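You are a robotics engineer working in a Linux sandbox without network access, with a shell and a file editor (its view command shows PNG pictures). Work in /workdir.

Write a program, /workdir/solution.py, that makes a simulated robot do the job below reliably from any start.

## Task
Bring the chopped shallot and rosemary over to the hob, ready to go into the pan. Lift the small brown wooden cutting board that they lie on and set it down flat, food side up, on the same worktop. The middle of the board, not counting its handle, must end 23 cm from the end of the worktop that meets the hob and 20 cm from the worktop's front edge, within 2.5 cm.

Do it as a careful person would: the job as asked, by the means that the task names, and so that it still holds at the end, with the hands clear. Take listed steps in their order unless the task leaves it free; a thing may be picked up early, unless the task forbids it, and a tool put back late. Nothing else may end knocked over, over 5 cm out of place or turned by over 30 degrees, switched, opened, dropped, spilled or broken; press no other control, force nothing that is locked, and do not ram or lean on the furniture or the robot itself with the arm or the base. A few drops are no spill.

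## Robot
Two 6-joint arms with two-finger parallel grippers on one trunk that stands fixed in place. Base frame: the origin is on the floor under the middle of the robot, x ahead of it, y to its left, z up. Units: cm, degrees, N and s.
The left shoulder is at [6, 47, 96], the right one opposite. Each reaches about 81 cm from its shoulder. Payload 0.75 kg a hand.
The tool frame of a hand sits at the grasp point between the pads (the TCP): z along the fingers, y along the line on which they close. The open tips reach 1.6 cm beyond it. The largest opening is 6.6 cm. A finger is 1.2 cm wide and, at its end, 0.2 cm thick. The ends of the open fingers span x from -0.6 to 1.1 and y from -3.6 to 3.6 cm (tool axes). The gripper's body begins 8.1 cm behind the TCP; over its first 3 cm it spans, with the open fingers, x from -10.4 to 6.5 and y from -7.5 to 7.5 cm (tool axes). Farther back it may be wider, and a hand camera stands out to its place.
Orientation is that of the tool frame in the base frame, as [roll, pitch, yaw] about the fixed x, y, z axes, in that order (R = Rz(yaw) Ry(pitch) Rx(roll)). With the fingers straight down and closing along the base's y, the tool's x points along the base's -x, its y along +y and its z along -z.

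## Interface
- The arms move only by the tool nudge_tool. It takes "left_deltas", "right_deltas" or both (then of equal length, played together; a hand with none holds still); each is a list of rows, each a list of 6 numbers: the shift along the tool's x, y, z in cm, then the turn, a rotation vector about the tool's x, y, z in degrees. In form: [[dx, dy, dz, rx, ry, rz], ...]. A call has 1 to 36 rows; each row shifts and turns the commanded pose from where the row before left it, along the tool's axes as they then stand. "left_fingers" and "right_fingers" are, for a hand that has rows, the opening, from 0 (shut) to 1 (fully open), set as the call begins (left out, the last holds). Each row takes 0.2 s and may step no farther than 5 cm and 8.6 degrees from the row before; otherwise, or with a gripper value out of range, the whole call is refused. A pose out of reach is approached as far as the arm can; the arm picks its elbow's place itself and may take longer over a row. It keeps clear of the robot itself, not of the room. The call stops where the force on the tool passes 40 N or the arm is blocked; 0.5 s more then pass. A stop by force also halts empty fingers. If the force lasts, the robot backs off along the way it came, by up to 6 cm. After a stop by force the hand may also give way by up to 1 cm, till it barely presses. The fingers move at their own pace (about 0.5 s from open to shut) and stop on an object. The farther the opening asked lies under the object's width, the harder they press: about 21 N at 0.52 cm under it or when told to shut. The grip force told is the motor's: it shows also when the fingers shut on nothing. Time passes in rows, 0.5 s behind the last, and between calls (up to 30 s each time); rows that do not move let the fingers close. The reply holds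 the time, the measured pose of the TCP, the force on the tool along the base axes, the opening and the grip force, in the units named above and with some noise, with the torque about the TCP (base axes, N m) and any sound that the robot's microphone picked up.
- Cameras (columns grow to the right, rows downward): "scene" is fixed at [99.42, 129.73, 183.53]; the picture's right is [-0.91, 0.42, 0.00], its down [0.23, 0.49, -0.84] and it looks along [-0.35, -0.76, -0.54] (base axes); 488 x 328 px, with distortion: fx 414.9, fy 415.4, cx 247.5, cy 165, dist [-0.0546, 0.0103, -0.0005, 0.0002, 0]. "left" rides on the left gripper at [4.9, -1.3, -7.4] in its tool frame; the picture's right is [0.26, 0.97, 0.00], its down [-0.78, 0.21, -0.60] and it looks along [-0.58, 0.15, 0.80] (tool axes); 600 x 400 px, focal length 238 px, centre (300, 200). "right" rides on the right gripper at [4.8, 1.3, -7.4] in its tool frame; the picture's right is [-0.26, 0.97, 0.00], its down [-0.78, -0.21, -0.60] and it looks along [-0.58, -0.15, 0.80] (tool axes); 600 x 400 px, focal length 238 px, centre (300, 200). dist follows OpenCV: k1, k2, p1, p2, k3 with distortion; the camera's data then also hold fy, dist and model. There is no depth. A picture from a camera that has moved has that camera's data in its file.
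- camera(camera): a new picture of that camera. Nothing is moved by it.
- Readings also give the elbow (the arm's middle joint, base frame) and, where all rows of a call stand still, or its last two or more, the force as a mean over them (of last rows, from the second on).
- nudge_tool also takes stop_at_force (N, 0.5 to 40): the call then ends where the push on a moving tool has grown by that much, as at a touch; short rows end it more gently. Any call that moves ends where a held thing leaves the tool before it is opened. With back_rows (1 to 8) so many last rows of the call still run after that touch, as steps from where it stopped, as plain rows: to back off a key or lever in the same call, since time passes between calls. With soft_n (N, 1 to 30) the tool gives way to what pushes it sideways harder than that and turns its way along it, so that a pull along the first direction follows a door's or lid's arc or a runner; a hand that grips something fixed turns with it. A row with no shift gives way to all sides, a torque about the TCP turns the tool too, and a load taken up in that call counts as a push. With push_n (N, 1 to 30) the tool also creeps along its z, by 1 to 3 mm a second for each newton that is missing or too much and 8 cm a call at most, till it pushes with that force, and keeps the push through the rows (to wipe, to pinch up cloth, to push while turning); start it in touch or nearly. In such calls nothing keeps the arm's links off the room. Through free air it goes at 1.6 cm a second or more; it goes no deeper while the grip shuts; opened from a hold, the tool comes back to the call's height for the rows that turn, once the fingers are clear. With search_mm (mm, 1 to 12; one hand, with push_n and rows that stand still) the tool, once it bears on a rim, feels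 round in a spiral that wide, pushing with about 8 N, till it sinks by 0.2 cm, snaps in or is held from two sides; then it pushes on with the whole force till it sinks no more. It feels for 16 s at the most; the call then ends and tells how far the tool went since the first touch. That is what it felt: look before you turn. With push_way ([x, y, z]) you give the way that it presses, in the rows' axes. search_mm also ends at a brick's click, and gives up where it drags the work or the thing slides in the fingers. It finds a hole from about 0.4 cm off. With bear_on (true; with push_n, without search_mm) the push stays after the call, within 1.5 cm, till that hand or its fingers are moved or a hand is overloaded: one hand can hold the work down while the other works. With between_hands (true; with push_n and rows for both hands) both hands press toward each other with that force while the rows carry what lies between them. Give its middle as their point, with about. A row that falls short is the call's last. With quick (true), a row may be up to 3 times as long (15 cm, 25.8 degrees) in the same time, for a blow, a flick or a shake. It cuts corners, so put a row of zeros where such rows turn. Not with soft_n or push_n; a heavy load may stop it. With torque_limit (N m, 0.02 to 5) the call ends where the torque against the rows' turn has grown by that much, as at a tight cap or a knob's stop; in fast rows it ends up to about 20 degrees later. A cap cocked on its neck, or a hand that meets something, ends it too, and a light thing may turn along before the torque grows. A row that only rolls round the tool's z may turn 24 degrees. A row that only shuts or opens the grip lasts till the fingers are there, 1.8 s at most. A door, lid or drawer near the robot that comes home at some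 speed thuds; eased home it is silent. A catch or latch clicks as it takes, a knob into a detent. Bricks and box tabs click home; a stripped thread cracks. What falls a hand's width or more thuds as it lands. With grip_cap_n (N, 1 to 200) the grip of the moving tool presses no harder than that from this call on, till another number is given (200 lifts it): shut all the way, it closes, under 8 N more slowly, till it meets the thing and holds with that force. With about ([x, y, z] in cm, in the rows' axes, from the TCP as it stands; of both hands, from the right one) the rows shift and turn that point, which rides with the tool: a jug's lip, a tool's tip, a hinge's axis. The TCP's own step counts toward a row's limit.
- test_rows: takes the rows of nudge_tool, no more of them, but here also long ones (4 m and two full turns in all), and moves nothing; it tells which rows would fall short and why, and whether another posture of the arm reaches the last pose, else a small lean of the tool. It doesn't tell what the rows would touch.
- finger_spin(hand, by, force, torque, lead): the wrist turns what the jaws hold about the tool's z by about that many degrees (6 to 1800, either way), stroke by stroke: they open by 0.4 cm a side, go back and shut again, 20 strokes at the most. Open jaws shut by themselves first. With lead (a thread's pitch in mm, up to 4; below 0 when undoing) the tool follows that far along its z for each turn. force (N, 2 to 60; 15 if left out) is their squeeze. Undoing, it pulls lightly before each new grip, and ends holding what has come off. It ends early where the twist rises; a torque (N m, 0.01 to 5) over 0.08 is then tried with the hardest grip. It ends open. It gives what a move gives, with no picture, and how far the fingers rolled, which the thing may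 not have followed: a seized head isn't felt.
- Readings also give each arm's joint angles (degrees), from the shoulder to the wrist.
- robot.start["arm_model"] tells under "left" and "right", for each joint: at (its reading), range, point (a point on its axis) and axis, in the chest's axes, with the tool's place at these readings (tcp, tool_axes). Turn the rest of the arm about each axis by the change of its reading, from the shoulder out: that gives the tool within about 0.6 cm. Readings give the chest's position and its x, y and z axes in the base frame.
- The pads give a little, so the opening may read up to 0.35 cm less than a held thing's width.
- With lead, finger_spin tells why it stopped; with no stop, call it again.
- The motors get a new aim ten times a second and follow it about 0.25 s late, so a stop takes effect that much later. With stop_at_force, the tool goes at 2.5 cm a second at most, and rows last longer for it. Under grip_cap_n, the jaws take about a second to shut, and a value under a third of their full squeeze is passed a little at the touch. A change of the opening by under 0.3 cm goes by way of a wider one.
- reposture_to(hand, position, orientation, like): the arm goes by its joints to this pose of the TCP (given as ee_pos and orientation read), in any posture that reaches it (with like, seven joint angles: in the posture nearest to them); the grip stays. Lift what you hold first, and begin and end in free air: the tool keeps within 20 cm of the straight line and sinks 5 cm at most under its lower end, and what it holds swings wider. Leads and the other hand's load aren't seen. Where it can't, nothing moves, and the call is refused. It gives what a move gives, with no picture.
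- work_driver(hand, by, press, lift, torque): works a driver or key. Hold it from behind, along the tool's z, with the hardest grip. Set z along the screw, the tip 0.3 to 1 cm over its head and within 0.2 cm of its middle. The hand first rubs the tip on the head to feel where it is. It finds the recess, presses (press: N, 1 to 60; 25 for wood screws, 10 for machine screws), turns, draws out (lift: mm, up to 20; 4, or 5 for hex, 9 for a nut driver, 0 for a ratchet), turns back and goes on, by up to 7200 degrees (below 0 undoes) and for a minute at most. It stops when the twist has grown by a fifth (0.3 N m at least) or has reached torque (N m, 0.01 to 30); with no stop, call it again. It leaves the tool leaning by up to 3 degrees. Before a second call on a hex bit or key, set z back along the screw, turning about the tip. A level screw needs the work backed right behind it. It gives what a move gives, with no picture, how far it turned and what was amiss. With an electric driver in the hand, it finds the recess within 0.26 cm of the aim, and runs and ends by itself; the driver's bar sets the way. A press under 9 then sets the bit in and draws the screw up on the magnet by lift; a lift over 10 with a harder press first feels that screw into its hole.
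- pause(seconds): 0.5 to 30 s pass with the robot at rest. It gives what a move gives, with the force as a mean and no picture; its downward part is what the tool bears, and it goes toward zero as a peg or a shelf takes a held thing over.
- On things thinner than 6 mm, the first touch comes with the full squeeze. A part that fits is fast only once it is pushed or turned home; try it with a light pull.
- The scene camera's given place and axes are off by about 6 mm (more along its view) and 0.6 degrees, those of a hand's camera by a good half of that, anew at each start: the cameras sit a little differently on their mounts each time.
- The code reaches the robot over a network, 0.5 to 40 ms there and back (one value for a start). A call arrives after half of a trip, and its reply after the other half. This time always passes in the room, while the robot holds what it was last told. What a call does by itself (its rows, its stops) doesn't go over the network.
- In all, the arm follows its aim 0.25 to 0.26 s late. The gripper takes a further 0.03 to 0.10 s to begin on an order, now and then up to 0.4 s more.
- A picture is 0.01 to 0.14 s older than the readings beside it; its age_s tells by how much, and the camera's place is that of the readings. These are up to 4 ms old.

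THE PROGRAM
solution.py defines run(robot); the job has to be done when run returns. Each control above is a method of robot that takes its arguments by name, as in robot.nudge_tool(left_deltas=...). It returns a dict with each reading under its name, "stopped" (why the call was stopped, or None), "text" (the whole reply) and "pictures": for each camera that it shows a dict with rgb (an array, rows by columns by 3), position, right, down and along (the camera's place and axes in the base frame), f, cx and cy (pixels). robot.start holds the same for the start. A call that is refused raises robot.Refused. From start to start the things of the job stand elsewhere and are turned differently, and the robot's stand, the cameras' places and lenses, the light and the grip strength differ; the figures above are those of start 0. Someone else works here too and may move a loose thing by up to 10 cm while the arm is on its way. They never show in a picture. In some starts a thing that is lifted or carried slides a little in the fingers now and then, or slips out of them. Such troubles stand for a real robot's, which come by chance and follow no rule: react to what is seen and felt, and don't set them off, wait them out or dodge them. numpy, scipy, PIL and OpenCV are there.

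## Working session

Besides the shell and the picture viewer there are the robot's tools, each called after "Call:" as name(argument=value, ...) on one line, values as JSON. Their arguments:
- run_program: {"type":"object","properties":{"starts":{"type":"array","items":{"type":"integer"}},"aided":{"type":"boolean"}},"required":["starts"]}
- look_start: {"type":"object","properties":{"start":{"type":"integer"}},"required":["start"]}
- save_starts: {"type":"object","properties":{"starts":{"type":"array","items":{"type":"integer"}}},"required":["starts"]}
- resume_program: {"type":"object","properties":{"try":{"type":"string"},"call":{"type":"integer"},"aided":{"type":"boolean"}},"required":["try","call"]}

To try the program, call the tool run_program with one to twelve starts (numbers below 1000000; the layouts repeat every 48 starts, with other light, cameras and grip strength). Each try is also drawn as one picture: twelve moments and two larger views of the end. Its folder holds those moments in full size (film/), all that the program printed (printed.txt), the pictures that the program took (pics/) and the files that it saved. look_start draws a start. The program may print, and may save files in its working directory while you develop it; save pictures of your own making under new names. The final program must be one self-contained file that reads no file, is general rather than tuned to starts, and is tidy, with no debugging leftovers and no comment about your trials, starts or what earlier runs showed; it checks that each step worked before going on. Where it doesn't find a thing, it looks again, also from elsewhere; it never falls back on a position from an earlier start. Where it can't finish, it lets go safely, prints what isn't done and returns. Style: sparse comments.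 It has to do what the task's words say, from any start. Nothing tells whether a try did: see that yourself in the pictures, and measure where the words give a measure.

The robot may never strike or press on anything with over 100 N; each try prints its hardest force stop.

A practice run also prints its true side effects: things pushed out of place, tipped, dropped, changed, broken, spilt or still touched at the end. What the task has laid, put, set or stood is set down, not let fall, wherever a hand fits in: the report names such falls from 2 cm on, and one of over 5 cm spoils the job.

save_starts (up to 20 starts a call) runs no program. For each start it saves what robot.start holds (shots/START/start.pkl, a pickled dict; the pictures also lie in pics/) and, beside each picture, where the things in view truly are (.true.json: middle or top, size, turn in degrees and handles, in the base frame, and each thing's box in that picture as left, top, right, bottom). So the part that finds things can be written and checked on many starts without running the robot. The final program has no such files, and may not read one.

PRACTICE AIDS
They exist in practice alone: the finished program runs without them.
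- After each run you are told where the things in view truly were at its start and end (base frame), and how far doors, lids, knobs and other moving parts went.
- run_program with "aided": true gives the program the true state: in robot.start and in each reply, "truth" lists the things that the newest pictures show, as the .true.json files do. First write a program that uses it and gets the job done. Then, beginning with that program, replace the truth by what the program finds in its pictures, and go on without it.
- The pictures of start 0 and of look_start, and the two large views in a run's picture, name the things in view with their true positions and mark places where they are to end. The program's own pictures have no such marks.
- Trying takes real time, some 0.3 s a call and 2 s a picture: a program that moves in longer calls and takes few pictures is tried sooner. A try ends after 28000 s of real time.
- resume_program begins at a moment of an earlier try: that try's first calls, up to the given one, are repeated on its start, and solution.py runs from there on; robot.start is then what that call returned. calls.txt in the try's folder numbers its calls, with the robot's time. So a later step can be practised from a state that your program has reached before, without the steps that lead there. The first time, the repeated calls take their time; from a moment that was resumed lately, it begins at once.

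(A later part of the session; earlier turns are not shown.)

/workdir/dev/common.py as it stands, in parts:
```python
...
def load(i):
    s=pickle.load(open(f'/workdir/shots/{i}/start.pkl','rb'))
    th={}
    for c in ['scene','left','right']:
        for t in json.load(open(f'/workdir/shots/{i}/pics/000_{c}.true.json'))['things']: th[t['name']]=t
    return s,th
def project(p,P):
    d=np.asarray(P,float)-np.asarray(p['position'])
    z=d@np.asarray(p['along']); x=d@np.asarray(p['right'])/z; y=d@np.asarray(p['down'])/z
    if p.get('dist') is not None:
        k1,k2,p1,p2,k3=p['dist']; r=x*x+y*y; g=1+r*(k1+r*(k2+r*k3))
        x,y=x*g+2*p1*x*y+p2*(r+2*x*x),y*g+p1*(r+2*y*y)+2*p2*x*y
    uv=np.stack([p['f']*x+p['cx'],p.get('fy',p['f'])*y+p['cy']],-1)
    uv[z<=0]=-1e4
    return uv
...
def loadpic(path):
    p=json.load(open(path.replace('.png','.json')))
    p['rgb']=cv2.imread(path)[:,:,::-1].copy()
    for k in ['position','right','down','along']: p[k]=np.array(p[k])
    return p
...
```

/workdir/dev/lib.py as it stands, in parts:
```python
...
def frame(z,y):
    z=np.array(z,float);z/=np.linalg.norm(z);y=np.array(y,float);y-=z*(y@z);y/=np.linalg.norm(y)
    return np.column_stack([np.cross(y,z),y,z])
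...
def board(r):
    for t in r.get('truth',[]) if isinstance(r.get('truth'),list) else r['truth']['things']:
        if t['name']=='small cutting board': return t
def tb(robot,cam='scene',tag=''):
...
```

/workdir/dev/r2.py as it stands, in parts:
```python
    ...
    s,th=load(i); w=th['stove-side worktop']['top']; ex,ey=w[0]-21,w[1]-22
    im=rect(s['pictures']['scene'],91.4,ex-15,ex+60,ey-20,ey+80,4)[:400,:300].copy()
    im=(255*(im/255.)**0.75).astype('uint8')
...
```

View /workdir/dev/o.png

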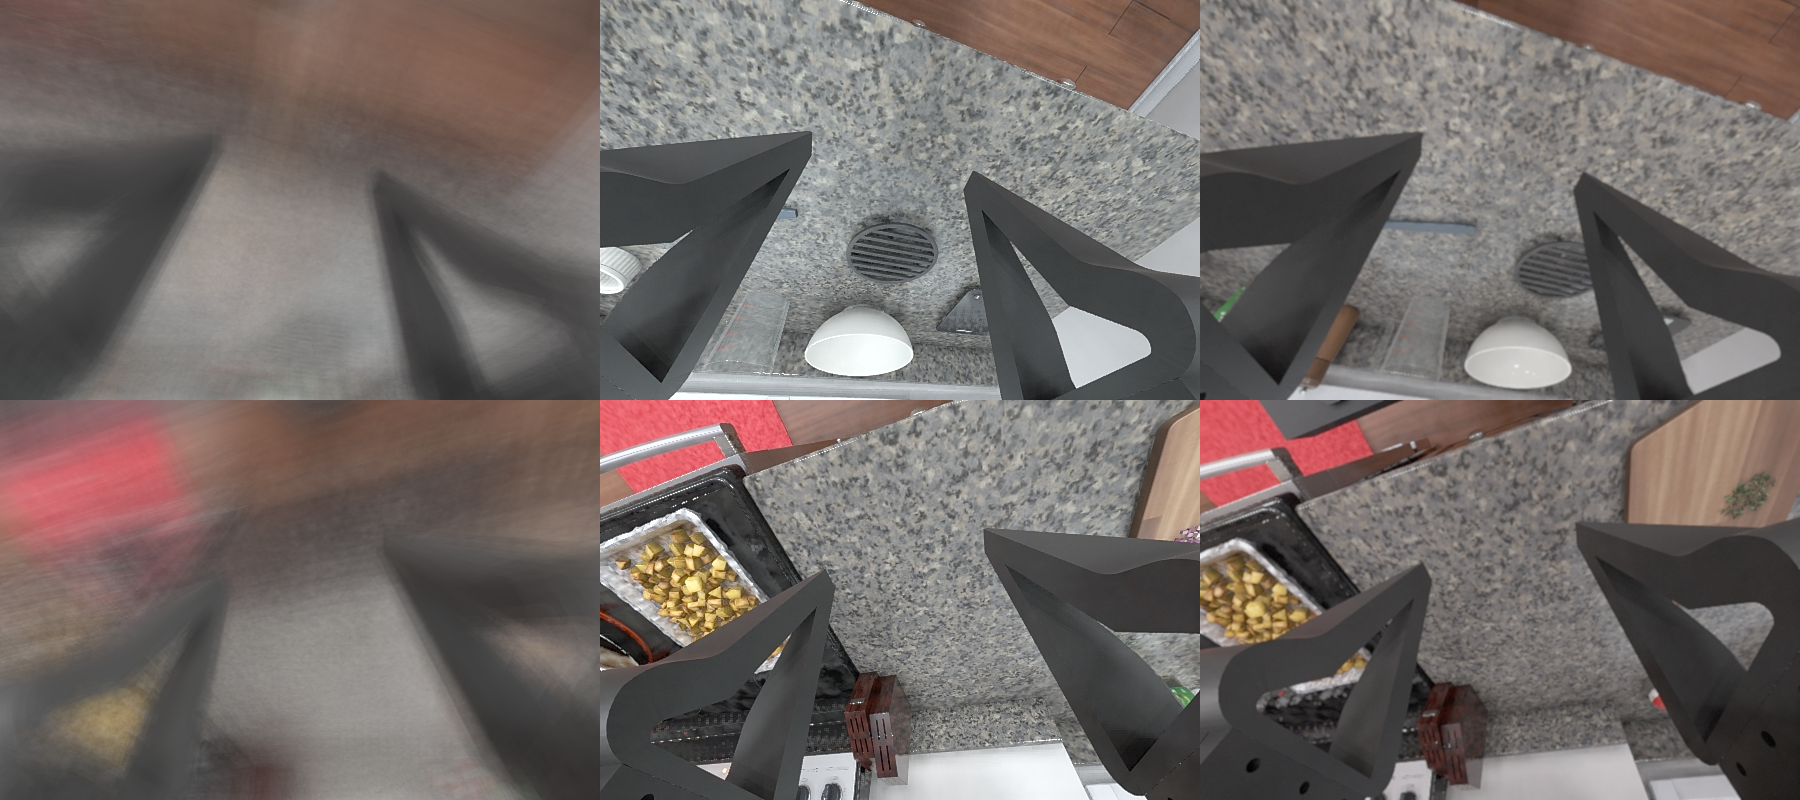

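```bash
cd /workdir/dev; cat > vis.py <<'E'
import cv2
import numpy as np
from scipy import ndimage
from scipy.optimize import least_squares
from scipy.spatial.transform import Rotation

# Board frame: origin on the top face in the middle of the blade, x away from the handle.
THICKNESS = 1.7
FAR_END, SHOULDER, NECK, HANDLE_END = 14.0, -12.7, -14.9, -25.0
HALF_WIDTH, HALF_HANDLE = 10.0, 2.2
HALF_OUTLINE = [(HANDLE_END, -HALF_HANDLE), (NECK, -HALF_HANDLE),
                (SHOULDER, -HALF_WIDTH), (FAR_END, -HALF_WIDTH)]
OUTLINE = np.array(HALF_OUTLINE + [(x, -y) for x, y in HALF_OUTLINE[::-1]])
WORKTOP = 91.4
BOARD_TOP = WORKTOP + THICKNESS
UP = np.array([0.0, 0.0, 1.0])


def pose(position=(0, 0, 0), roll=0.0, pitch=0.0, yaw=0.0):
    result = np.eye(4)
    result[:3, :3] = Rotation.from_euler("xyz", [roll, pitch, yaw], degrees=True).as_matrix()
    result[:3, 3] = position
    return result


def angles(frame):
    return Rotation.from_matrix(frame[:3, :3]).as_euler("xyz", degrees=True)


def apply(frame, points):
    return np.asarray(points, float) @ frame[:3, :3].T + frame[:3, 3]


def unit(vectors):
    return vectors / np.maximum(np.linalg.norm(vectors, axis=-1, keepdims=True), 1e-9)


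def ramp(values, low, high):
    return np.clip((values - low) / (high - low), 0, 1)


inverse = np.linalg.inv


class View:
    """A white-balanced picture with the geometry of its camera."""

    def __init__(self, name, picture):
        self.name = name
        self.pose = pose(picture["position"])
        axes = np.column_stack([picture["right"], picture["down"], picture["along"]])
        self.pose[:3, :3] = Rotation.from_matrix(axes).as_matrix()
        self.focal = np.array([picture["f"], picture.get("fy", picture["f"])])
        self.centre = np.array([picture["cx"], picture["cy"]]) - 0.5
        self.dist = picture.get("dist", np.zeros(5))
        rgb = np.asarray(picture["rgb"], np.float32)
        self.clear = np.ones(rgb.shape[:2], np.float32)
        if name != "scene":
            self.mask_fingers()
        self.rgb = rgb / self.colour_cast(rgb)
        self.grey = self.rgb.mean(axis=2)
        red, green, blue = np.moveaxis(cv2.GaussianBlur(self.rgb, (0, 0), 0.7), 2, 0)
        level = (red + green + blue) / 3 + 10
        self.warmth = red - blue
        hue = (green - blue) / np.maximum(self.warmth, 8)
        self.wood = ramp(self.warmth / level, 0.1, 0.42) * ramp(hue, 0.1, 0.36)
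        self.purple = ramp((np.minimum(red, blue) - green) / level, 0.02, 0.12)

    def mask_fingers(self):
        fingers = [[(0, 132), (230, 122), (232, 160), (100, 400), (0, 400)],
                   [(358, 190), (376, 158), (600, 265), (600, 400), (388, 400)]]
        cv2.fillPoly(self.clear, [np.array(finger) for finger in fingers], 0)
        if self.name == "right":
            self.clear = self.clear[:, ::-1].copy()

    def colour_cast(self, rgb):
        pixels = cv2.blur(rgb, (5, 5))[self.clear > 0][::7]
        level = pixels.mean(axis=1, keepdims=True)
        tints = (pixels / np.maximum(level, 1))[(level[:, 0] > 40) & (level[:, 0] < 220)]
        cast = np.ones(3, np.float32)
        for reach in (0.16, 0.1):
            near = np.abs(tints - cast).max(axis=1) < reach
            if near.sum() > 200:
                cast = np.median(tints[near], axis=0)
        return cast

    def project(self, points):
        local = apply(inverse(self.pose), points)
        depth = np.maximum(local[..., 2], 0.5)
        x, y = np.clip(local[..., 0] / depth, -2, 2), np.clip(local[..., 1] / depth, -2, 2)
        k1, k2, p1, p2, k3 = self.dist
        r2 = x * x + y * y
        gain = 1 + r2 * (k1 + r2 * (k2 + r2 * k3))
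        bent = np.stack([x * gain + 2 * p1 * x * y + p2 * (r2 + 2 * x * x),
                         y * gain + p1 * (r2 + 2 * y * y) + 2 * p2 * x * y], axis=-1)
        return bent * self.focal + self.centre

    @staticmethod
    def sample(image, pixels):
        return ndimage.map_coordinates(image, [pixels[..., 1], pixels[..., 0]], order=1, mode="constant")

    def plan(self, image, xs, ys, height):
        """The image as seen from above on a level plane, indexed [x, y]."""
        x, y = np.meshgrid(xs, ys, indexing="ij")
        return self.sample(image, self.project(np.stack([x, y, np.full_like(x, height)], axis=-1)))


def outline_pieces():
    """Short straight pieces of the top face's rim, as points, with their outward normals."""
    points, normals = [], []
    corners = np.column_stack([OUTLINE, np.zeros(len(OUTLINE))])
    for start, end in zip(corners, np.roll(corners, -1, axis=0)):
        length, way = np.linalg.norm(end - start), unit(end - start)
        count = max(2, round((length - 2) / 1.6))
        for steps in np.linspace(1, length - 1, 6 * count).reshape(count, 6):
            points.append(start + steps[:, None] * way)
            normals.append(np.cross(way, UP))
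    return np.array(points), np.array(normals)


RIM, RIM_NORMALS = outline_pieces()


def falls(view, image, pixels, across, offsets):
    """How much the image falls across each piece of a line, at each offset from it."""
    grid = pixels[:, :, None] + offsets[:, None] * across[:, None, None]
    profile = view.sample(image, grid).mean(axis=1)
    seen = ndimage.minimum_filter1d(view.sample(view.clear, grid).min(axis=1), 9, axis=1) > 0.99
    return -7 * ndimage.gaussian_filter1d(profile, 1.6, axis=1, order=1, mode="nearest") * seen, seen


def match_rim(view, board, reach):
    """Looks for the board's rim within reach (pixels) of where this pose puts it."""
    eye = apply(inverse(board), view.pose[:3, 3])
    side_shows = np.sum((eye - RIM[:, 0]) * RIM_NORMALS, axis=1) > 0
    upper = RIM - 0.1 * UP
    outer = upper - (THICKNESS - 0.2) * side_shows[:, None, None] * UP
    top, edge = view.project(apply(board, upper)), view.project(apply(board, outer))
    along = unit(edge[:, -1] - edge[:, 0])
    across = np.column_stack([-along[:, 1], along[:, 0]])
    offsets = np.arange(-reach - 2, reach + 2.1, 0.5)
    wood, seen = falls(view, view.wood, edge, across, offsets)
    warmth, _ = falls(view, view.warmth, top, across, offsets)
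    typical = max(np.percentile(view.sample(view.warmth, view.project(apply(board, 0.7 * RIM))), 75), 15)
    strength = np.tanh(wood) + np.tanh(warmth / typical)
    best = np.argmax((strength * np.exp(-0.3 * (offsets / reach) ** 2))[:, 1:-1], axis=1) + 1
    before, peak, after = (strength[np.arange(len(best)), best + k] for k in (-1, 0, 1))
    shift = offsets[best] + np.clip(0.25 * (after - before) / np.maximum(2 * peak - before - after, 1e-6), -0.5, 0.5)
    face = view.project(apply(board, np.column_stack([OUTLINE, np.zeros(len(OUTLINE))]))).astype(np.float32)
    middle = edge.mean(axis=1)
    hidden = side_shows & np.array([cv2.pointPolygonTest(face, tuple(p), True) > 1 for p in middle])
    visible = seen[:, len(offsets) // 2] & ~hidden
    weight = ramp(peak, 0.15, 0.7) * visible
    return outer.mean(axis=1), middle + shift[:, None] * across, across, weight, shift, visible


def fit_board(view, guess, slack, start=None, reaches=(8, 5, 3, 2, 2)):
    """Fits the board's pose to its rim. Slack: cm at the neck, then degrees. Gives (pose, share that fits)."""
    slack = np.asarray(slack, float)
    to_neck, from_neck = guess @ pose((NECK, 0, 0)), pose((-NECK, 0, 0))

    def moved(change):
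        return to_neck @ pose(change[:3], *change[3:]) @ from_neck

    change = np.zeros(6) if start is None else start
    for reach in reaches:
        points, found, across, weight, _, _ = match_rim(view, moved(change), reach)

        def misses(change):
            return np.sum((view.project(apply(moved(change), points)) - found) * across, axis=1)

        change = robust_fit(misses, change, weight, slack, reach)
    _, _, _, weight, shift, visible = match_rim(view, moved(change), 3)
    share = np.sum(np.sqrt(weight) * np.exp(-0.5 * (shift / 1.2) ** 2)) / max(visible.sum(), 0.5 * len(RIM))
    return moved(change), share


def robust_fit(misses, change, weight, slack, reach):
    for scale in reach * np.array([1.0, 0.6, 0.4, 0.3, 0.3]):
        miss = misses(change)
        slopes = np.column_stack([(misses(change + step) - miss) / 0.01 for step in 0.01 * np.eye(len(change))])
        weighted = slopes.T * weight / (1 + (miss / scale) ** 2) ** 1.5 / (0.3 * reach) ** 2
        change = change - np.linalg.solve(weighted @ slopes + np.diag(slack ** -2.0),
                                          weighted @ miss + change / slack ** 2)
    return change


def spot_board(view):
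    """Searches the worktop's level for the board's shape with shallot on it."""
    cell, half = 0.7, 42
    xs, ys = np.arange(-15, 125, cell), np.arange(-100, 100, cell)
    clear = view.plan(view.clear, xs, ys, BOARD_TOP)
    purple = view.plan(view.purple, xs, ys, BOARD_TOP) * clear
    wood = (np.maximum(view.plan(view.wood, xs, ys, BOARD_TOP), purple) - 0.4) * clear
    best, found = 0.0, None
    for yaw in range(-180, 180, 4):
        corners = OUTLINE @ pose(yaw=yaw)[:2, :2].T / cell + half
        inside = np.zeros((2 * half + 1, 2 * half + 1), np.float32)
        cv2.fillPoly(inside, [np.round(corners[:, ::-1] * 16).astype(np.int32)], 1, shift=4)
        around = cv2.dilate(inside, np.ones((9, 9))) - inside
        shape = cv2.filter2D(wood, -1, inside / inside.sum() - around / around.sum())
        score = shape * ramp(cv2.filter2D(purple, -1, inside / inside.sum()), 0.005, 0.04)
        i, j = np.unravel_index(np.argmax(score), score.shape)
        if score[i, j] > best:
            best, found = score[i, j], pose((xs[i], ys[j], BOARD_TOP), yaw=yaw)
    return found, best


def fit_from_hand(view, guess):
    """The board as a hand camera sees it, whose true aim is some degrees off the stated one."""
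    inner = np.concatenate([RIM[:, 2] - gap * RIM_NORMALS for gap in (0.4, 1.3)])
    outer = np.concatenate([RIM[:, 2] + gap * RIM_NORMALS - 0.8 * UP for gap in (0.8, 2.0)])
    points = np.concatenate([inner, outer])
    signs = np.repeat([1.0, -1.0], len(inner))
    wood = cv2.GaussianBlur((np.maximum(view.wood, view.purple) - 0.5) * view.clear, (0, 0), 1.5)
    seen = inverse(view.pose) @ guess
    local = apply(seen, points)
    spread = np.array([1.5, 1.5, 1.5, 4.5, 4.5, 4.5])
    random = np.random.default_rng(0)
    best = (guess, 0.0)
    for _ in range(3):
        changes = random.normal(size=(1500, 6)) * spread
        for _ in range(8):
            turns = Rotation.from_euler("xyz", changes[:, 3:], degrees=True).as_matrix()
            pixels = view.project(apply(view.pose, local @ turns.transpose(0, 2, 1) + changes[:, None, :3]))
            score = view.sample(wood, pixels) @ signs - 0.3 * np.sum((changes / spread) ** 2, axis=1)
            elite = changes[np.argsort(-score)[:40]]
            changes = random.multivariate_normal(elite[:15].mean(axis=0), np.cov(elite.T), 400)
        rough = view.pose @ pose(elite[0, :3], *elite[0, 3:]) @ seen
        best = max(best, fit_board(view, rough, (2, 2, 2, 5, 5, 5), reaches=(12, 8, 5, 3, 3, 2)), key=lambda fit: fit[1])
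        if best[1] > 0.75:
            break
    return best
E
cat > t1.py <<'E'
from common import *
import vis,time,sys
from vis import *
np.set_printoptions(precision=2,suppress=True,linewidth=200)
def overlay(v,B,size=(480,330),pad=12,txt=''):
    top=v.project(apply(B,np.column_stack([vis.OUTLINE,np.zeros(8)])));bot=v.project(apply(B,np.column_stack([vis.OUTLINE,np.zeros(8)-1.7])))
    a=np.clip(np.vstack([top,bot]),-20,620);lo=a.min(0)-pad;hi=a.max(0)+pad;k=min(size[0]/(hi-lo)[0],size[1]/(hi-lo)[1])
    im=cv2.warpAffine(np.clip(v.rgb[:,:,::-1],0,255).astype('uint8'),np.array([[k,0,-k*lo[0]],[0,k,-k*lo[1]]]),size,flags=cv2.INTER_CUBIC)
    im=(255*(im/255.)**0.75).astype('uint8')
    cv2.polylines(im,[((top-lo)*k*16).astype(np.int32)],True,(0,255,0),1,cv2.LINE_AA,4)
    _,f,_,w,s,vv=match_rim(v,B,3)[:6]
    for p,ww,x in zip(f,w,vv):
        if x: cv2.circle(im,tuple(int(t) for t in (p-lo)*k),2,(0,int(255*ww),255),-1)
    cv2.putText(im,txt,(5,18),0,0.6,(0,255,255),2)
    return im
if __name__=='__main__':
    ims=[];out=[]
    for i in range(60):
        s,th=load(i);c=np.array(th['small cutting board']['centre'])+[5.5,0,0.9]
        t=time.time();v=View('scene',s['pictures']['scene']);B0,sc=spot_board(v)
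        B,q=fit_board(v,B0,(3,3,3,5,5,5))
        out.append([i,sc,q,*(B[:3,3]-c),*angles(B),time.time()-t]);ims.append(overlay(v,B,txt=f'{i} {q:.2f}'))
    out=np.array(out);o=np.argsort(out[:,2]);print(out[o[:8]]);print(out.mean(0),out.std(0),out.min(0),out.max(0),sep='\n')
    ims=[ims[k] for k in list(o[:5])+[o[30]]]
    for n in ['005','007','010','012','014','016']:
        v=View('left',loadpic(f'../runs/008_start0/pics/{n}_left.png'));G=pose((52.8,19.8,93.1));t=time.time()
        B,q=fit_from_hand(v,G);C=G@inverse(B)
        print(n,'%.2f'%q,angles(C),apply(C,v.pose[:3,3])-v.pose[:3,3],time.time()-t);ims.append(overlay(v,B,txt=f'{n} {q:.2f}'))
    cv2.imwrite('o.png',grid(ims,4))
E
python3 t1.py
```

```text
[[   5.      0.61    0.42   12.    -80.17    0.04   -4.13    1.94 -175.64    0.56]
 [  29.      0.65    0.44   -5.97  -67.19    0.06   -6.09    1.38 -176.2     0.59]
 [  19.      0.55    0.44   -1.51  -63.96    0.5     3.54   10.13  -21.74    0.58]
 [   9.      0.55    0.45    1.03  -68.62    1.51   -5.31  -11.2   155.72    0.54]
 [  34.      0.64    0.46  -13.3   -62.51    1.64   -7.37   -2.45 -179.55    0.55]
 [  40.      0.63    0.53   -0.08  -67.12    1.73   -5.65   -2.31 -179.75    0.64]
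 [  10.      0.66    0.53   -1.96  -78.73    2.21   -5.1    -2.23  178.55    0.56]
 [  21.      0.34    0.54    0.1    -1.19    0.14    0.82    0.26 -179.16    0.57]]
[ 29.5    0.56   0.8   -0.16  -9.28   0.26   0.01   0.04 -18.44   0.59]
[17.32  0.11  0.18  2.55 24.27  0.94  2.3   2.25 89.44  0.03]
[   0.      0.25    0.42  -13.3   -80.17   -1.53   -7.37  -11.2  -179.75    0.54]
[ 59.     0.73   0.99  12.     3.08   2.64   3.54  10.13 179.51   0.66]
005 0.89 [2.68 1.   2.89] [ 0.05 -0.6  -0.04] 0.16805243492126465
007 0.87 [ 2.69 -0.02  1.77] [ 0.1  -0.02 -0.35] 0.1576383113861084
010 0.89 [ 1.18 -0.83  2.68] [ 0.44 -0.24 -0.14] 0.1651923656463623
012 0.84 [0.49 0.28 2.67] [ 2.12 -0.39  0.74] 0.1565563678741455
014 0.92 [ 0.27 -1.52  1.24] [ 0.35 -0.07 -0.13] 0.16665887832641602
016 0.69 [ 0.01 -1.57  0.97] [ 2.58 -0.02 -0.15] 0.440349817276001
```

View /workdir/dev/o.png

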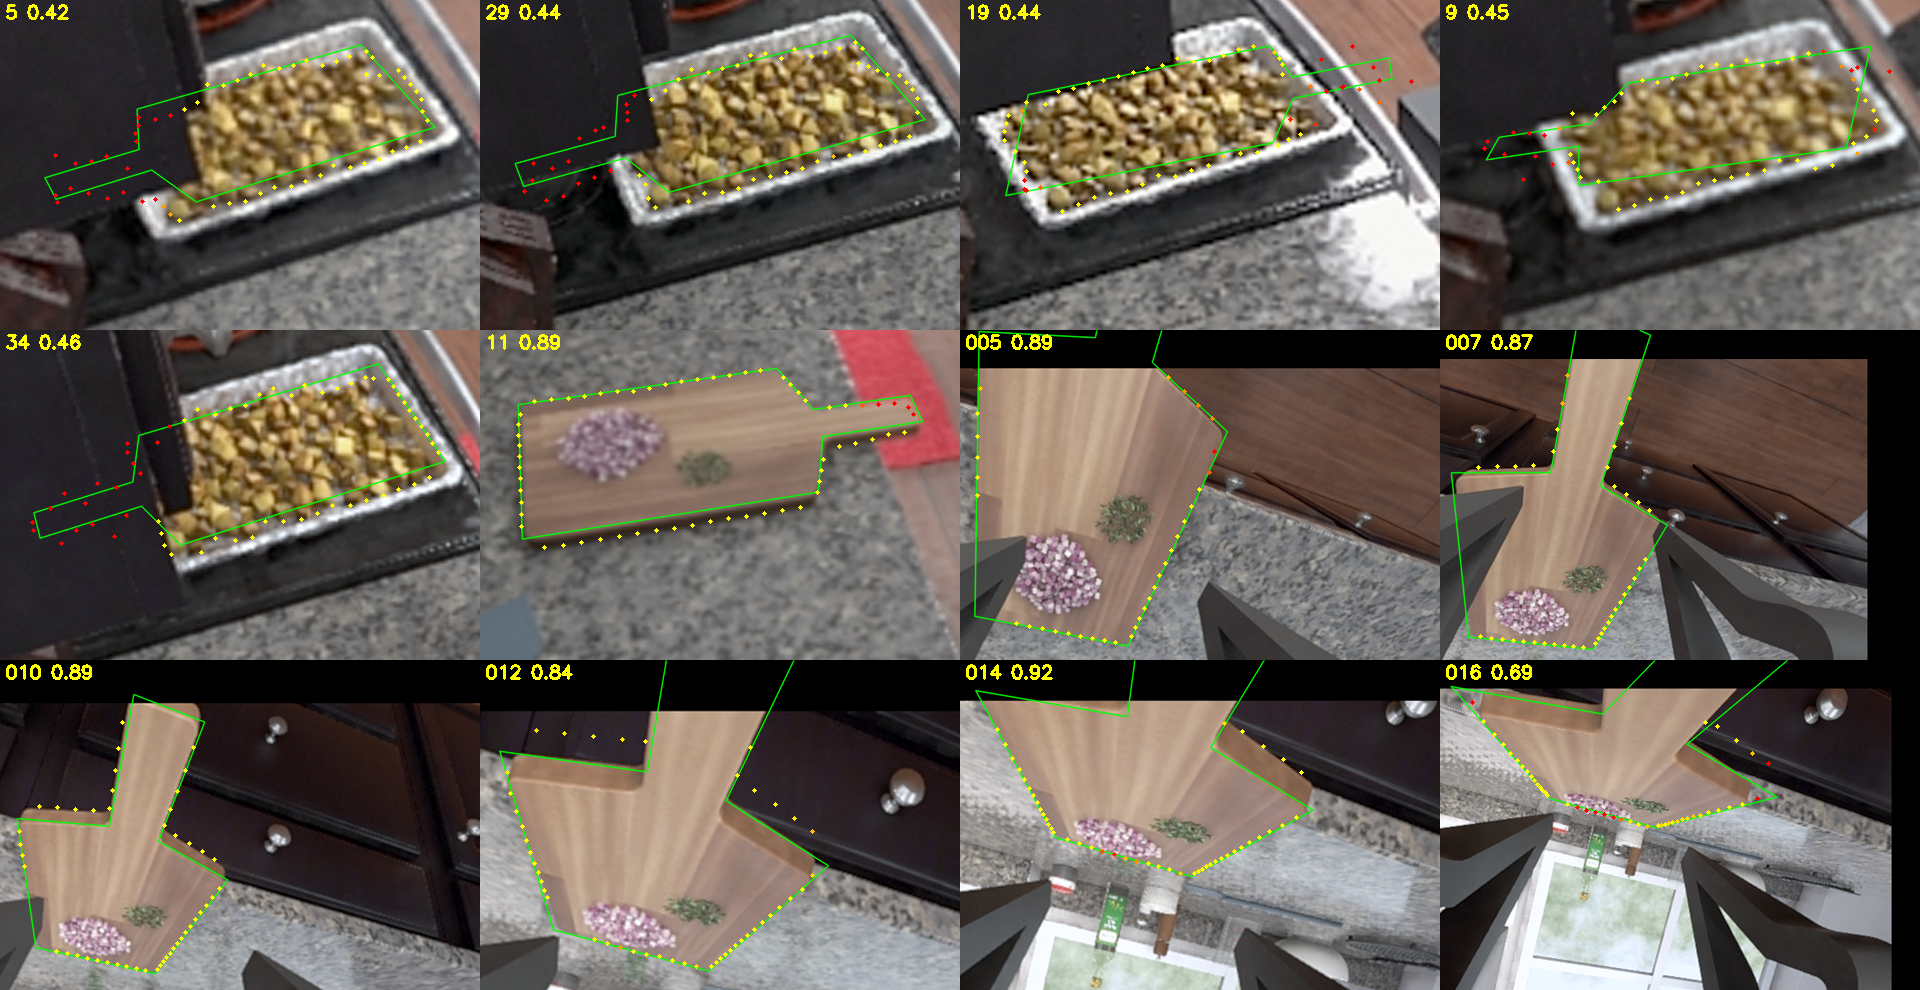

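```bash
cd /workdir/dev; python3 - <<'E'
s=open('vis.py').read()
s=s.replace("""ramp(hue, 0.1, 0.36)
""","""ramp(hue, 0.1, 0.36) * ramp(hue, 0.85, 0.6)
""")
s=s.replace("/ level, 0.02, 0.12)","/ level, 0.02, 0.12) * ramp(level, 50, 80)")
s=s.replace("""    warmth, _ = falls(view, view.warmth, top, across, offsets)
""","""    warmth = sum(falls(view, view.warmth, line, across, offsets)[0] for line in (top, edge)) / 2
""")
s=s.replace("np.tanh(wood) + np.tanh(warmth / typical)","np.tanh(0.7 * wood) + 0.6 * np.tanh(0.7 * warmth / typical)")
s=s.replace("np.sqrt(weight) * np.exp","weight * np.exp")
a=s.index("    best, found = 0.0, None");b=s.index("def fit_from_hand")
s=s[:a]+'''    candidates = []
    for yaw in range(-180, 180, 4):
        corners = OUTLINE @ pose(yaw=yaw)[:2, :2].T / cell + half
        inside = np.zeros((2 * half + 1, 2 * half + 1), np.float32)
        cv2.fillPoly(inside, [np.round(corners[:, ::-1] * 16).astype(np.int32)], 1, shift=4)
        around = cv2.dilate(inside, np.ones((9, 9))) - inside
        shape = cv2.filter2D(wood, -1, inside / inside.sum() - around / around.sum())
        score = shape * ramp(cv2.filter2D(purple, -1, inside / inside.sum()), 0.005, 0.04)
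        i, j = np.unravel_index(np.argmax(score), score.shape)
        candidates.append((score[i, j], xs[i], ys[j], yaw))
    score, x, y, yaw = max(candidates)
    if score < 0.12:
        return None, 0.0
    fits = [fit_board(view, pose((x, y, BOARD_TOP), yaw=yaw + flip) @ pose((shift, 0, 0)), RESTING)
            for flip in (0, 180) for shift in (-2, 0, 2)]
    return max(fits, key=lambda fit: fit[1])


'''+s[b:]
s=s.replace("UP = np.array([0.0, 0.0, 1.0])\n","UP = np.array([0.0, 0.0, 1.0])\nRESTING = (3, 3, 1.5, 0.5, 0.5, 5)\n")
open('vis.py','w').write(s)
s=open('t1.py').read()
s=s.replace("out[:,2])","out[:,1])")
open('t1.py','w').write(s)
E
python3 t1.py
```

```text
[[26.    0.52  0.53  0.67  0.06 -0.43  1.45 -0.57 -0.29  0.79]
 [53.    0.53  0.56  0.28  0.5  -0.01  1.8  -0.84 -0.54  0.72]
 [22.    0.54  0.58  0.11 -0.83  0.62  2.31  0.63 -0.67  0.85]
 [21.    0.54  0.54  0.23 -0.52  0.94  0.48  0.6   0.19  0.83]
 [ 0.    0.6   0.67 -0.24  2.69  0.69  3.55  0.32 -1.36  0.84]
 [15.    0.62  0.63 -0.38 -0.68  0.17  2.07  2.12 -1.02  0.81]
 [57.    0.63  0.66  1.1   1.15 -0.5   2.18 -0.49  1.71  0.76]
 [ 8.    0.65  0.66  0.82 -0.68  0.18  1.67 -0.36  0.81  0.8 ]]
[29.5   0.8   0.81 -0.08  0.18  0.04  1.24  0.09 -0.07  0.79]
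[17.32  0.11  0.11  0.72  0.85  0.9   1.03  0.62  0.55  0.03]
[ 0.    0.52  0.53 -1.68 -1.3  -1.68 -1.29 -1.02 -1.36  0.72]
[59.    0.98  0.98  1.36  2.69  2.17  3.55  2.12  1.71  0.86]
005 0.75 [2.66 0.9  2.86] [-0.01 -0.59 -0.06] 0.1512284278869629
007 0.70 [2.58 0.12 1.63] [ 0.08  0.06 -0.22] 0.46722865104675293
010 0.76 [ 1.18 -0.92  2.75] [ 0.38 -0.29 -0.19] 0.15173673629760742
012 0.69 [ 0.35 -1.23  2.17] [ 0.38 -0.14 -0.07] 0.49019575119018555
014 0.59 [ 0.26 -1.59  1.23] [ 0.32 -0.06 -0.16] 0.4645836353302002
016 0.48 [-0.16 -1.65  1.12] [ 0.49 -0.01 -0.18] 0.45351266860961914
```

View /workdir/dev/o.png

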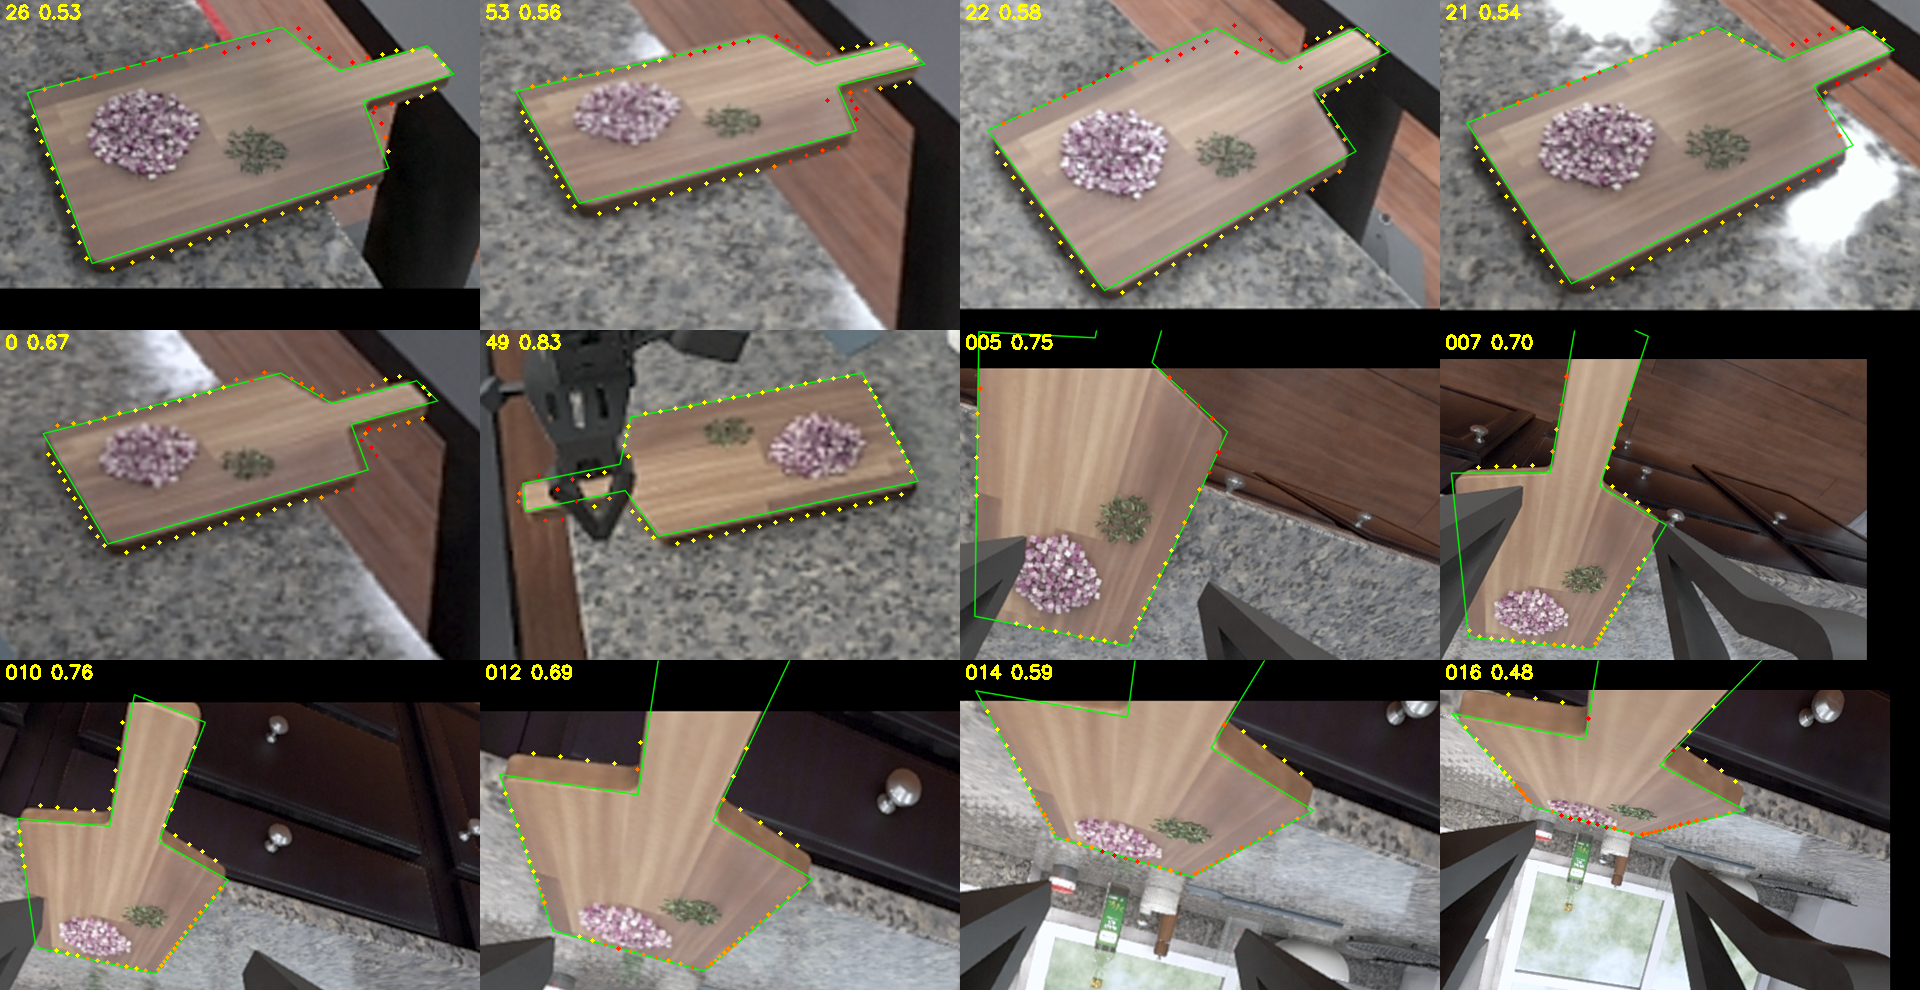

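```bash
cd /workdir/dev; cat > t2.py <<'E'
from common import *
from vis import *
np.set_printoptions(precision=2,suppress=True,linewidth=200)
ims=[]
for c in ['left','right']:
  for sy in (-1,1):
    acc=[]
    for i in range(60):
        s,_=load(i);v=View(c,s['pictures'][c]);T=pose(s[c+'_ee_pos'],*s[c+'_orientation'])
        Z,X=np.meshgrid(np.arange(-8,3,1/60),np.arange(-4,4.5,1/60))
        P=apply(T,np.stack([X,0*X+sy*3.3,Z],-1));uv=v.project(P).astype('float32')
        acc.append(cv2.remap(v.rgb[:,:,::-1].astype('float32'),uv[...,0],uv[...,1],1))
    print(c,inverse(T)@v.pose)
    im=(255*(np.clip(np.mean(acc,0),0,255)/255)**0.55).astype('uint8').copy()
    for z in range(-8,3):
        for x in range(-4,5): cv2.circle(im,((z+8)*60,(x+4)*60),4 if x==z==0 else 1,(0,255,0),-1)
    ims.append(im)
cv2.imwrite('o.png',grid(ims,2))
for i in range(48):
    s,th=load(i);c=np.array(th['small cutting board']['centre'])+[5.5,0,0];w=th['stove-side worktop']['top'];g=np.array([w[0]-1,w[1]+1,92.2])
    def wd(p,yaw,sh): 
        q=apply(pose(p,yaw=yaw),[-15.2-21.6*np.cos(.33),0,21.6*np.sin(.33)])-[6,sh,96];return np.linalg.norm(q)
    print(i,'over %5.1f'%(w[0]-21-c[0]+25),'R',np.round([wd(c,0,-47),wd(g,0,-47),wd(g,25,-47)]),'L',np.round([wd(c,0,47),wd(g,0,47),wd(g,-25,47),wd(g,-40,47)]),end='\n' if i%2 else '   ||  ')
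E
python3 t2.py
```

```text
left [[ 0.26 -0.78 -0.58  4.8 ]
 [ 0.97  0.21  0.15 -1.31]
 [-0.   -0.6   0.8  -7.48]
 [ 0.    0.    0.    1.  ]]
left [[ 0.26 -0.78 -0.58  4.8 ]
 [ 0.97  0.21  0.15 -1.31]
 [-0.   -0.6   0.8  -7.48]
 [ 0.    0.    0.    1.  ]]
right [[-0.26 -0.78 -0.58  4.84]
 [ 0.97 -0.21 -0.15  1.29]
 [-0.   -0.6   0.8  -7.45]
 [ 0.    0.    0.    1.  ]]
right [[-0.26 -0.78 -0.58  4.84]
 [ 0.97 -0.21 -0.15  1.29]
 [-0.   -0.6   0.8  -7.45]
 [ 0.    0.    0.    1.  ]]
0 over  17.2 R [68. 34. 29.] L [30. 73. 60. 56.]   ||  1 over   3.6 R [39.  5. 17.] L [56. 94. 79. 72.]
2 over   7.2 R [60. 27. 16.] L [36. 70. 55. 49.]   ||  3 over   7.0 R [52. 36. 23.] L [43. 60. 46. 40.]
4 over   7.0 R [56. 35. 27.] L [44. 67. 54. 49.]   ||  5 over  21.3 R [65. 38. 31.] L [30. 68. 56. 52.]
6 over   2.5 R [72. 38. 31.] L [37. 68. 56. 52.]   ||  7 over   1.4 R [70. 31. 24.] L [36. 71. 58. 53.]
8 over  20.7 R [65. 35. 27.] L [29. 67. 54. 49.]   ||  9 over   7.3 R [41. 11.  9.] L [54. 84. 69. 62.]
10 over   7.3 R [69. 38. 31.] L [35. 68. 56. 52.]   ||  11 over   4.3 R [67. 31. 24.] L [35. 71. 58. 53.]
12 over   7.1 R [70. 35. 27.] L [31. 67. 54. 49.]   ||  13 over  -0.4 R [66. 40. 30.] L [40. 62. 49. 45.]
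14 over  -1.7 R [65. 36. 23.] L [35. 60. 46. 40.]   ||  15 over   0.2 R [55. 17. 12.] L [43. 80. 65. 59.]
16 over   6.9 R [66. 38. 31.] L [38. 68. 56. 52.]   ||  17 over   7.1 R [61. 46. 32.] L [34. 50. 36. 31.]
18 over   7.4 R [68. 35. 27.] L [32. 67. 54. 49.]   ||  19 over   7.3 R [56. 36. 23.] L [39. 60. 46. 40.]
20 over   5.3 R [61. 33. 23.] L [37. 65. 52. 47.]   ||  21 over   7.5 R [46. 31. 24.] L [54. 71. 58. 53.]
22 over  17.4 R [68. 38. 31.] L [30. 68. 56. 52.]   ||  23 over  19.8 R [64. 27. 16.] L [31. 70. 55. 49.]
24 over   7.1 R [47. 11.  9.] L [48. 84. 69. 62.]   ||  25 over   7.6 R [53. 34. 29.] L [50. 73. 60. 56.]
26 over  17.7 R [65. 40. 30.] L [30. 62. 49. 45.]   ||  27 over  -1.3 R [59. 31. 24.] L [47. 71. 58. 53.]
28 over   7.3 R [63. 31. 24.] L [37. 71. 58. 53.]   ||  29 over  -0.2 R [70. 42. 30.] L [33. 56. 42. 38.]
30 over  -1.8 R [66. 33. 23.] L [38. 65. 52. 47.]   ||  31 over   7.5 R [55. 38. 31.] L [49. 68. 56. 52.]
32 over   6.8 R [58. 36. 23.] L [37. 60. 46. 40.]   ||  33 over  -4.9 R [72. 31. 24.] L [40. 71. 58. 53.]
34 over  -5.6 R [63. 36. 23.] L [39. 60. 46. 40.]   ||  35 over   6.9 R [56. 27. 16.] L [39. 70. 55. 49.]
36 over   3.3 R [66. 40. 30.] L [37. 62. 49. 45.]   ||  37 over  -3.8 R [67. 33. 23.] L [38. 65. 52. 47.]
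38 over   4.1 R [57. 36. 23.] L [39. 60. 46. 40.]   ||  39 over  17.5 R [57. 36. 23.] L [38. 60. 46. 40.]
40 over   7.0 R [60. 35. 27.] L [40. 67. 54. 49.]   ||  41 over  -0.4 R [65. 33. 23.] L [37. 65. 52. 47.]
42 over   3.8 R [81. 56. 42.] L [17. 40. 27. 23.]   ||  43 over   0.8 R [73. 35. 27.] L [34. 67. 54. 49.]
44 over   7.2 R [73. 40. 30.] L [28. 62. 49. 45.]   ||  45 over  -2.5 R [78. 40. 30.] L [33. 62. 49. 45.]
46 over  -1.0 R [63. 33. 23.] L [39. 65. 52. 47.]   ||  47 over   0.3 R [70. 38. 31.] L [41. 68. 56. 52.]
```

View /workdir/dev/o.png

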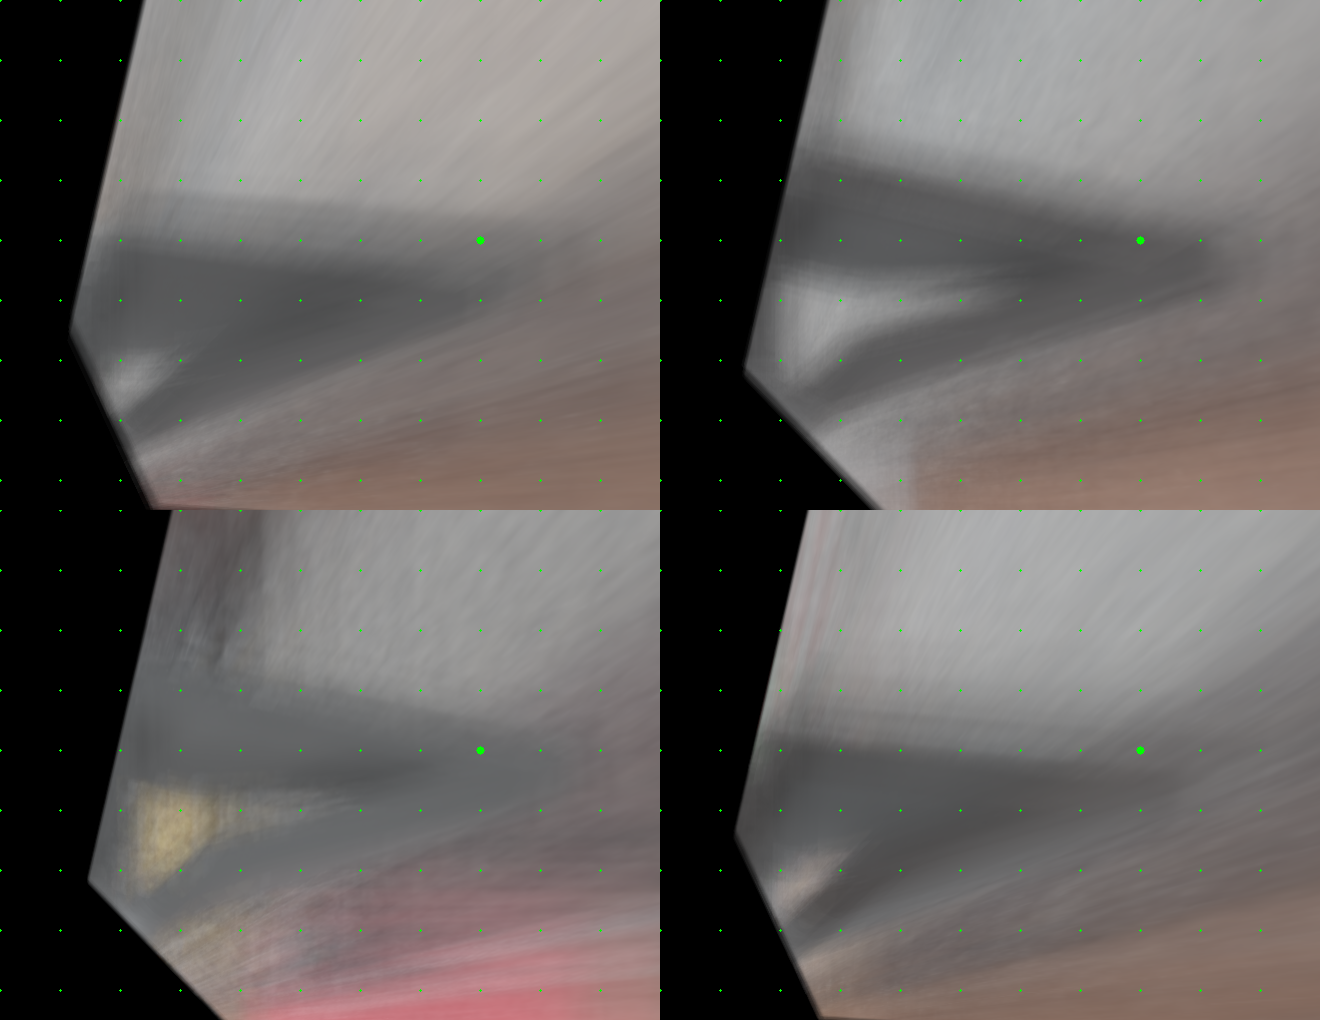

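```bash
cd /workdir; cat > dev/arm.py <<'E'


def tool_pose(position, slope, yaw):
    """The tool pointing along yaw and slope degrees down, with its fingers closing level."""
    return pose(position, pitch=90 + slope, yaw=yaw)


def turn_between(start, end):
    return Rotation.from_matrix(start[:3, :3].T @ end[:3, :3]).as_rotvec(degrees=True)


def blend(start, end, part):
    result = pose(start[:3, 3] + part * (end[:3, 3] - start[:3, 3]))
    result[:3, :3] = start[:3, :3] @ Rotation.from_rotvec(part * turn_between(start, end), degrees=True).as_matrix()
    return result


class Arm:
    def __init__(self, robot, side):
        self.robot, self.side = robot, side
        self.reply = robot.start
        self.command = self.pose

    def read(self, name):
        return self.reply[f"{self.side}_{name}"]

    @property
    def pose(self):
        return pose(self.read("ee_pos"), *self.read("orientation"))

    def nudge(self, rows, **options):
        self.reply = self.robot.nudge_tool(**{f"{self.side}_deltas": np.asarray(rows, float).tolist()}, **options)
        if self.reply["stopped"]:
            print("STOP", self.reply["stopped"])
            self.command = self.pose
        return not self.reply["stopped"]

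    def move(self, *targets, step=3.0, turn=5.0, **options):
        rows = []
        for target in targets:
            start = self.command
            count = 1 + int(max(np.linalg.norm(target[:3, 3] - start[:3, 3]) / step,
                                np.linalg.norm(turn_between(start, target)) / turn))
            for part in np.arange(1, count + 1) / count:
                ahead = blend(start, target, part)
                rows.append([*(inverse(self.command) @ ahead)[:3, 3], *turn_between(self.command, ahead)])
                self.command = ahead
        return all(self.nudge(rows[i:i + 36], **options) for i in range(0, len(rows), 36))

    def allowing_for_sag(self, target):
        aim = pose(target[:3, 3] + self.command[:3, 3] - self.pose[:3, 3])
        aim[:3, :3] = target[:3, :3] @ self.pose[:3, :3].T @ self.command[:3, :3]
        return aim

    def settle(self, target, tolerance=0.12):
        for _ in range(4):
            if np.abs(target[:3, 3] - self.pose[:3, 3]).max() < tolerance:
                break
            self.move(blend(self.command, self.allowing_for_sag(target), 0.8), step=0.3)

    def fingers(self, opening):
        self.nudge(np.zeros((4, 6)), **{f"{self.side}_fingers": opening})


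def look(robot, name):
    return View(name, robot.camera(camera=name)["pictures"][name])


np.set_printoptions(precision=2,suppress=True,linewidth=200)
def truth(r):
    for t in r['truth']:
        if t['name']=='small cutting board': return t
def true_pose(t):
    f,top=t['foot_top_z']
    tilt=np.degrees(np.arcsin(max(0,top-f-1.7)/39))
    return pose(np.array(t['centre'])+[0,0,0.03],pitch=tilt,yaw=t['yaw'])@pose((5.5,0,0.85))
TIP=pose((-0.7,0,-1.6))
E
cat > dev/e5.py <<'E'
def run(robot):
    L=Arm(robot,'left');A=Arm(robot,'right')
    G=true_pose(truth(robot.start))
    L.move(tool_pose((45,35,118),60,0),tool_pose((45,10,118),0,-60))
    L.fingers(0.66)
    A.move(tool_pose((47,-8,112),20,95));look(robot,'right')
    A.move(tool_pose((38,6,116),15,100));look(robot,'right')
    A.move(tool_pose((30,-10,110),15,90))
    L.fingers(1)
    L.move(tool_pose((35,20,110),35,0))
    A.move(tool_pose((30,4,97),12,90))
    for slope,depth,h in ((32,10.0,0.3),(32,9.6,0.3),(32,9.2,0.3),(32,8.8,0.3),(22,10.0,0.3),(22,9.2,0.3),(22,8.0,0.3),(32,9.8,0.8),(32,9.8,1.2)):
        G=true_pose(truth(robot.camera(camera='right')))
        grasp=tool_pose((HANDLE_END+depth,0,h-THICKNESS),slope,0)@TIP
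        L.move(G@pose((-4,0,1))@grasp,G@tool_pose((-21,0,8),40,0))
        B,q=fit_from_hand(look(robot,'left'),G)
        L.move(B@pose((-2,0,0.5))@grasp,step=1.5);L.move(L.allowing_for_sag(B@grasp),step=0.5);L.settle(B@grasp)
        L.fingers(0)
        C=G@inverse(B)
        def rep():
            t=truth(L.reply);rel=inverse(true_pose(t))@C@L.pose@inverse(TIP)
            return '(d%.1f h%.1f s%.0f foot%.1f g%.2f)'%(rel[0,3]-HANDLE_END,rel[2,3]+1.7,np.degrees(np.arcsin(-rel[2,2])),t['foot_top_z'][0]-91.4,L.read('finger_gap'))
        out=[rep()];c0=L.command
        for dz,s in ((3,min(slope,24)),(5.5,15),(6,8),(6,4)):
            L.move(pose((0,0,dz))@c0@pose(pitch=s-slope),step=0.5,turn=1.2);out.append(rep())
        look(robot,'right');look(robot,'left')
        L.move(pose((0,0,3))@c0@pose(pitch=15-slope),c0,step=0.5,turn=1.5);out.append(rep())
        print(slope,depth,h,'q%.2f'%q,*out)
        L.fingers(1)
E
cat dev/vis.py dev/arm.py dev/e5.py > solution.py
```

```text
(no output)
```

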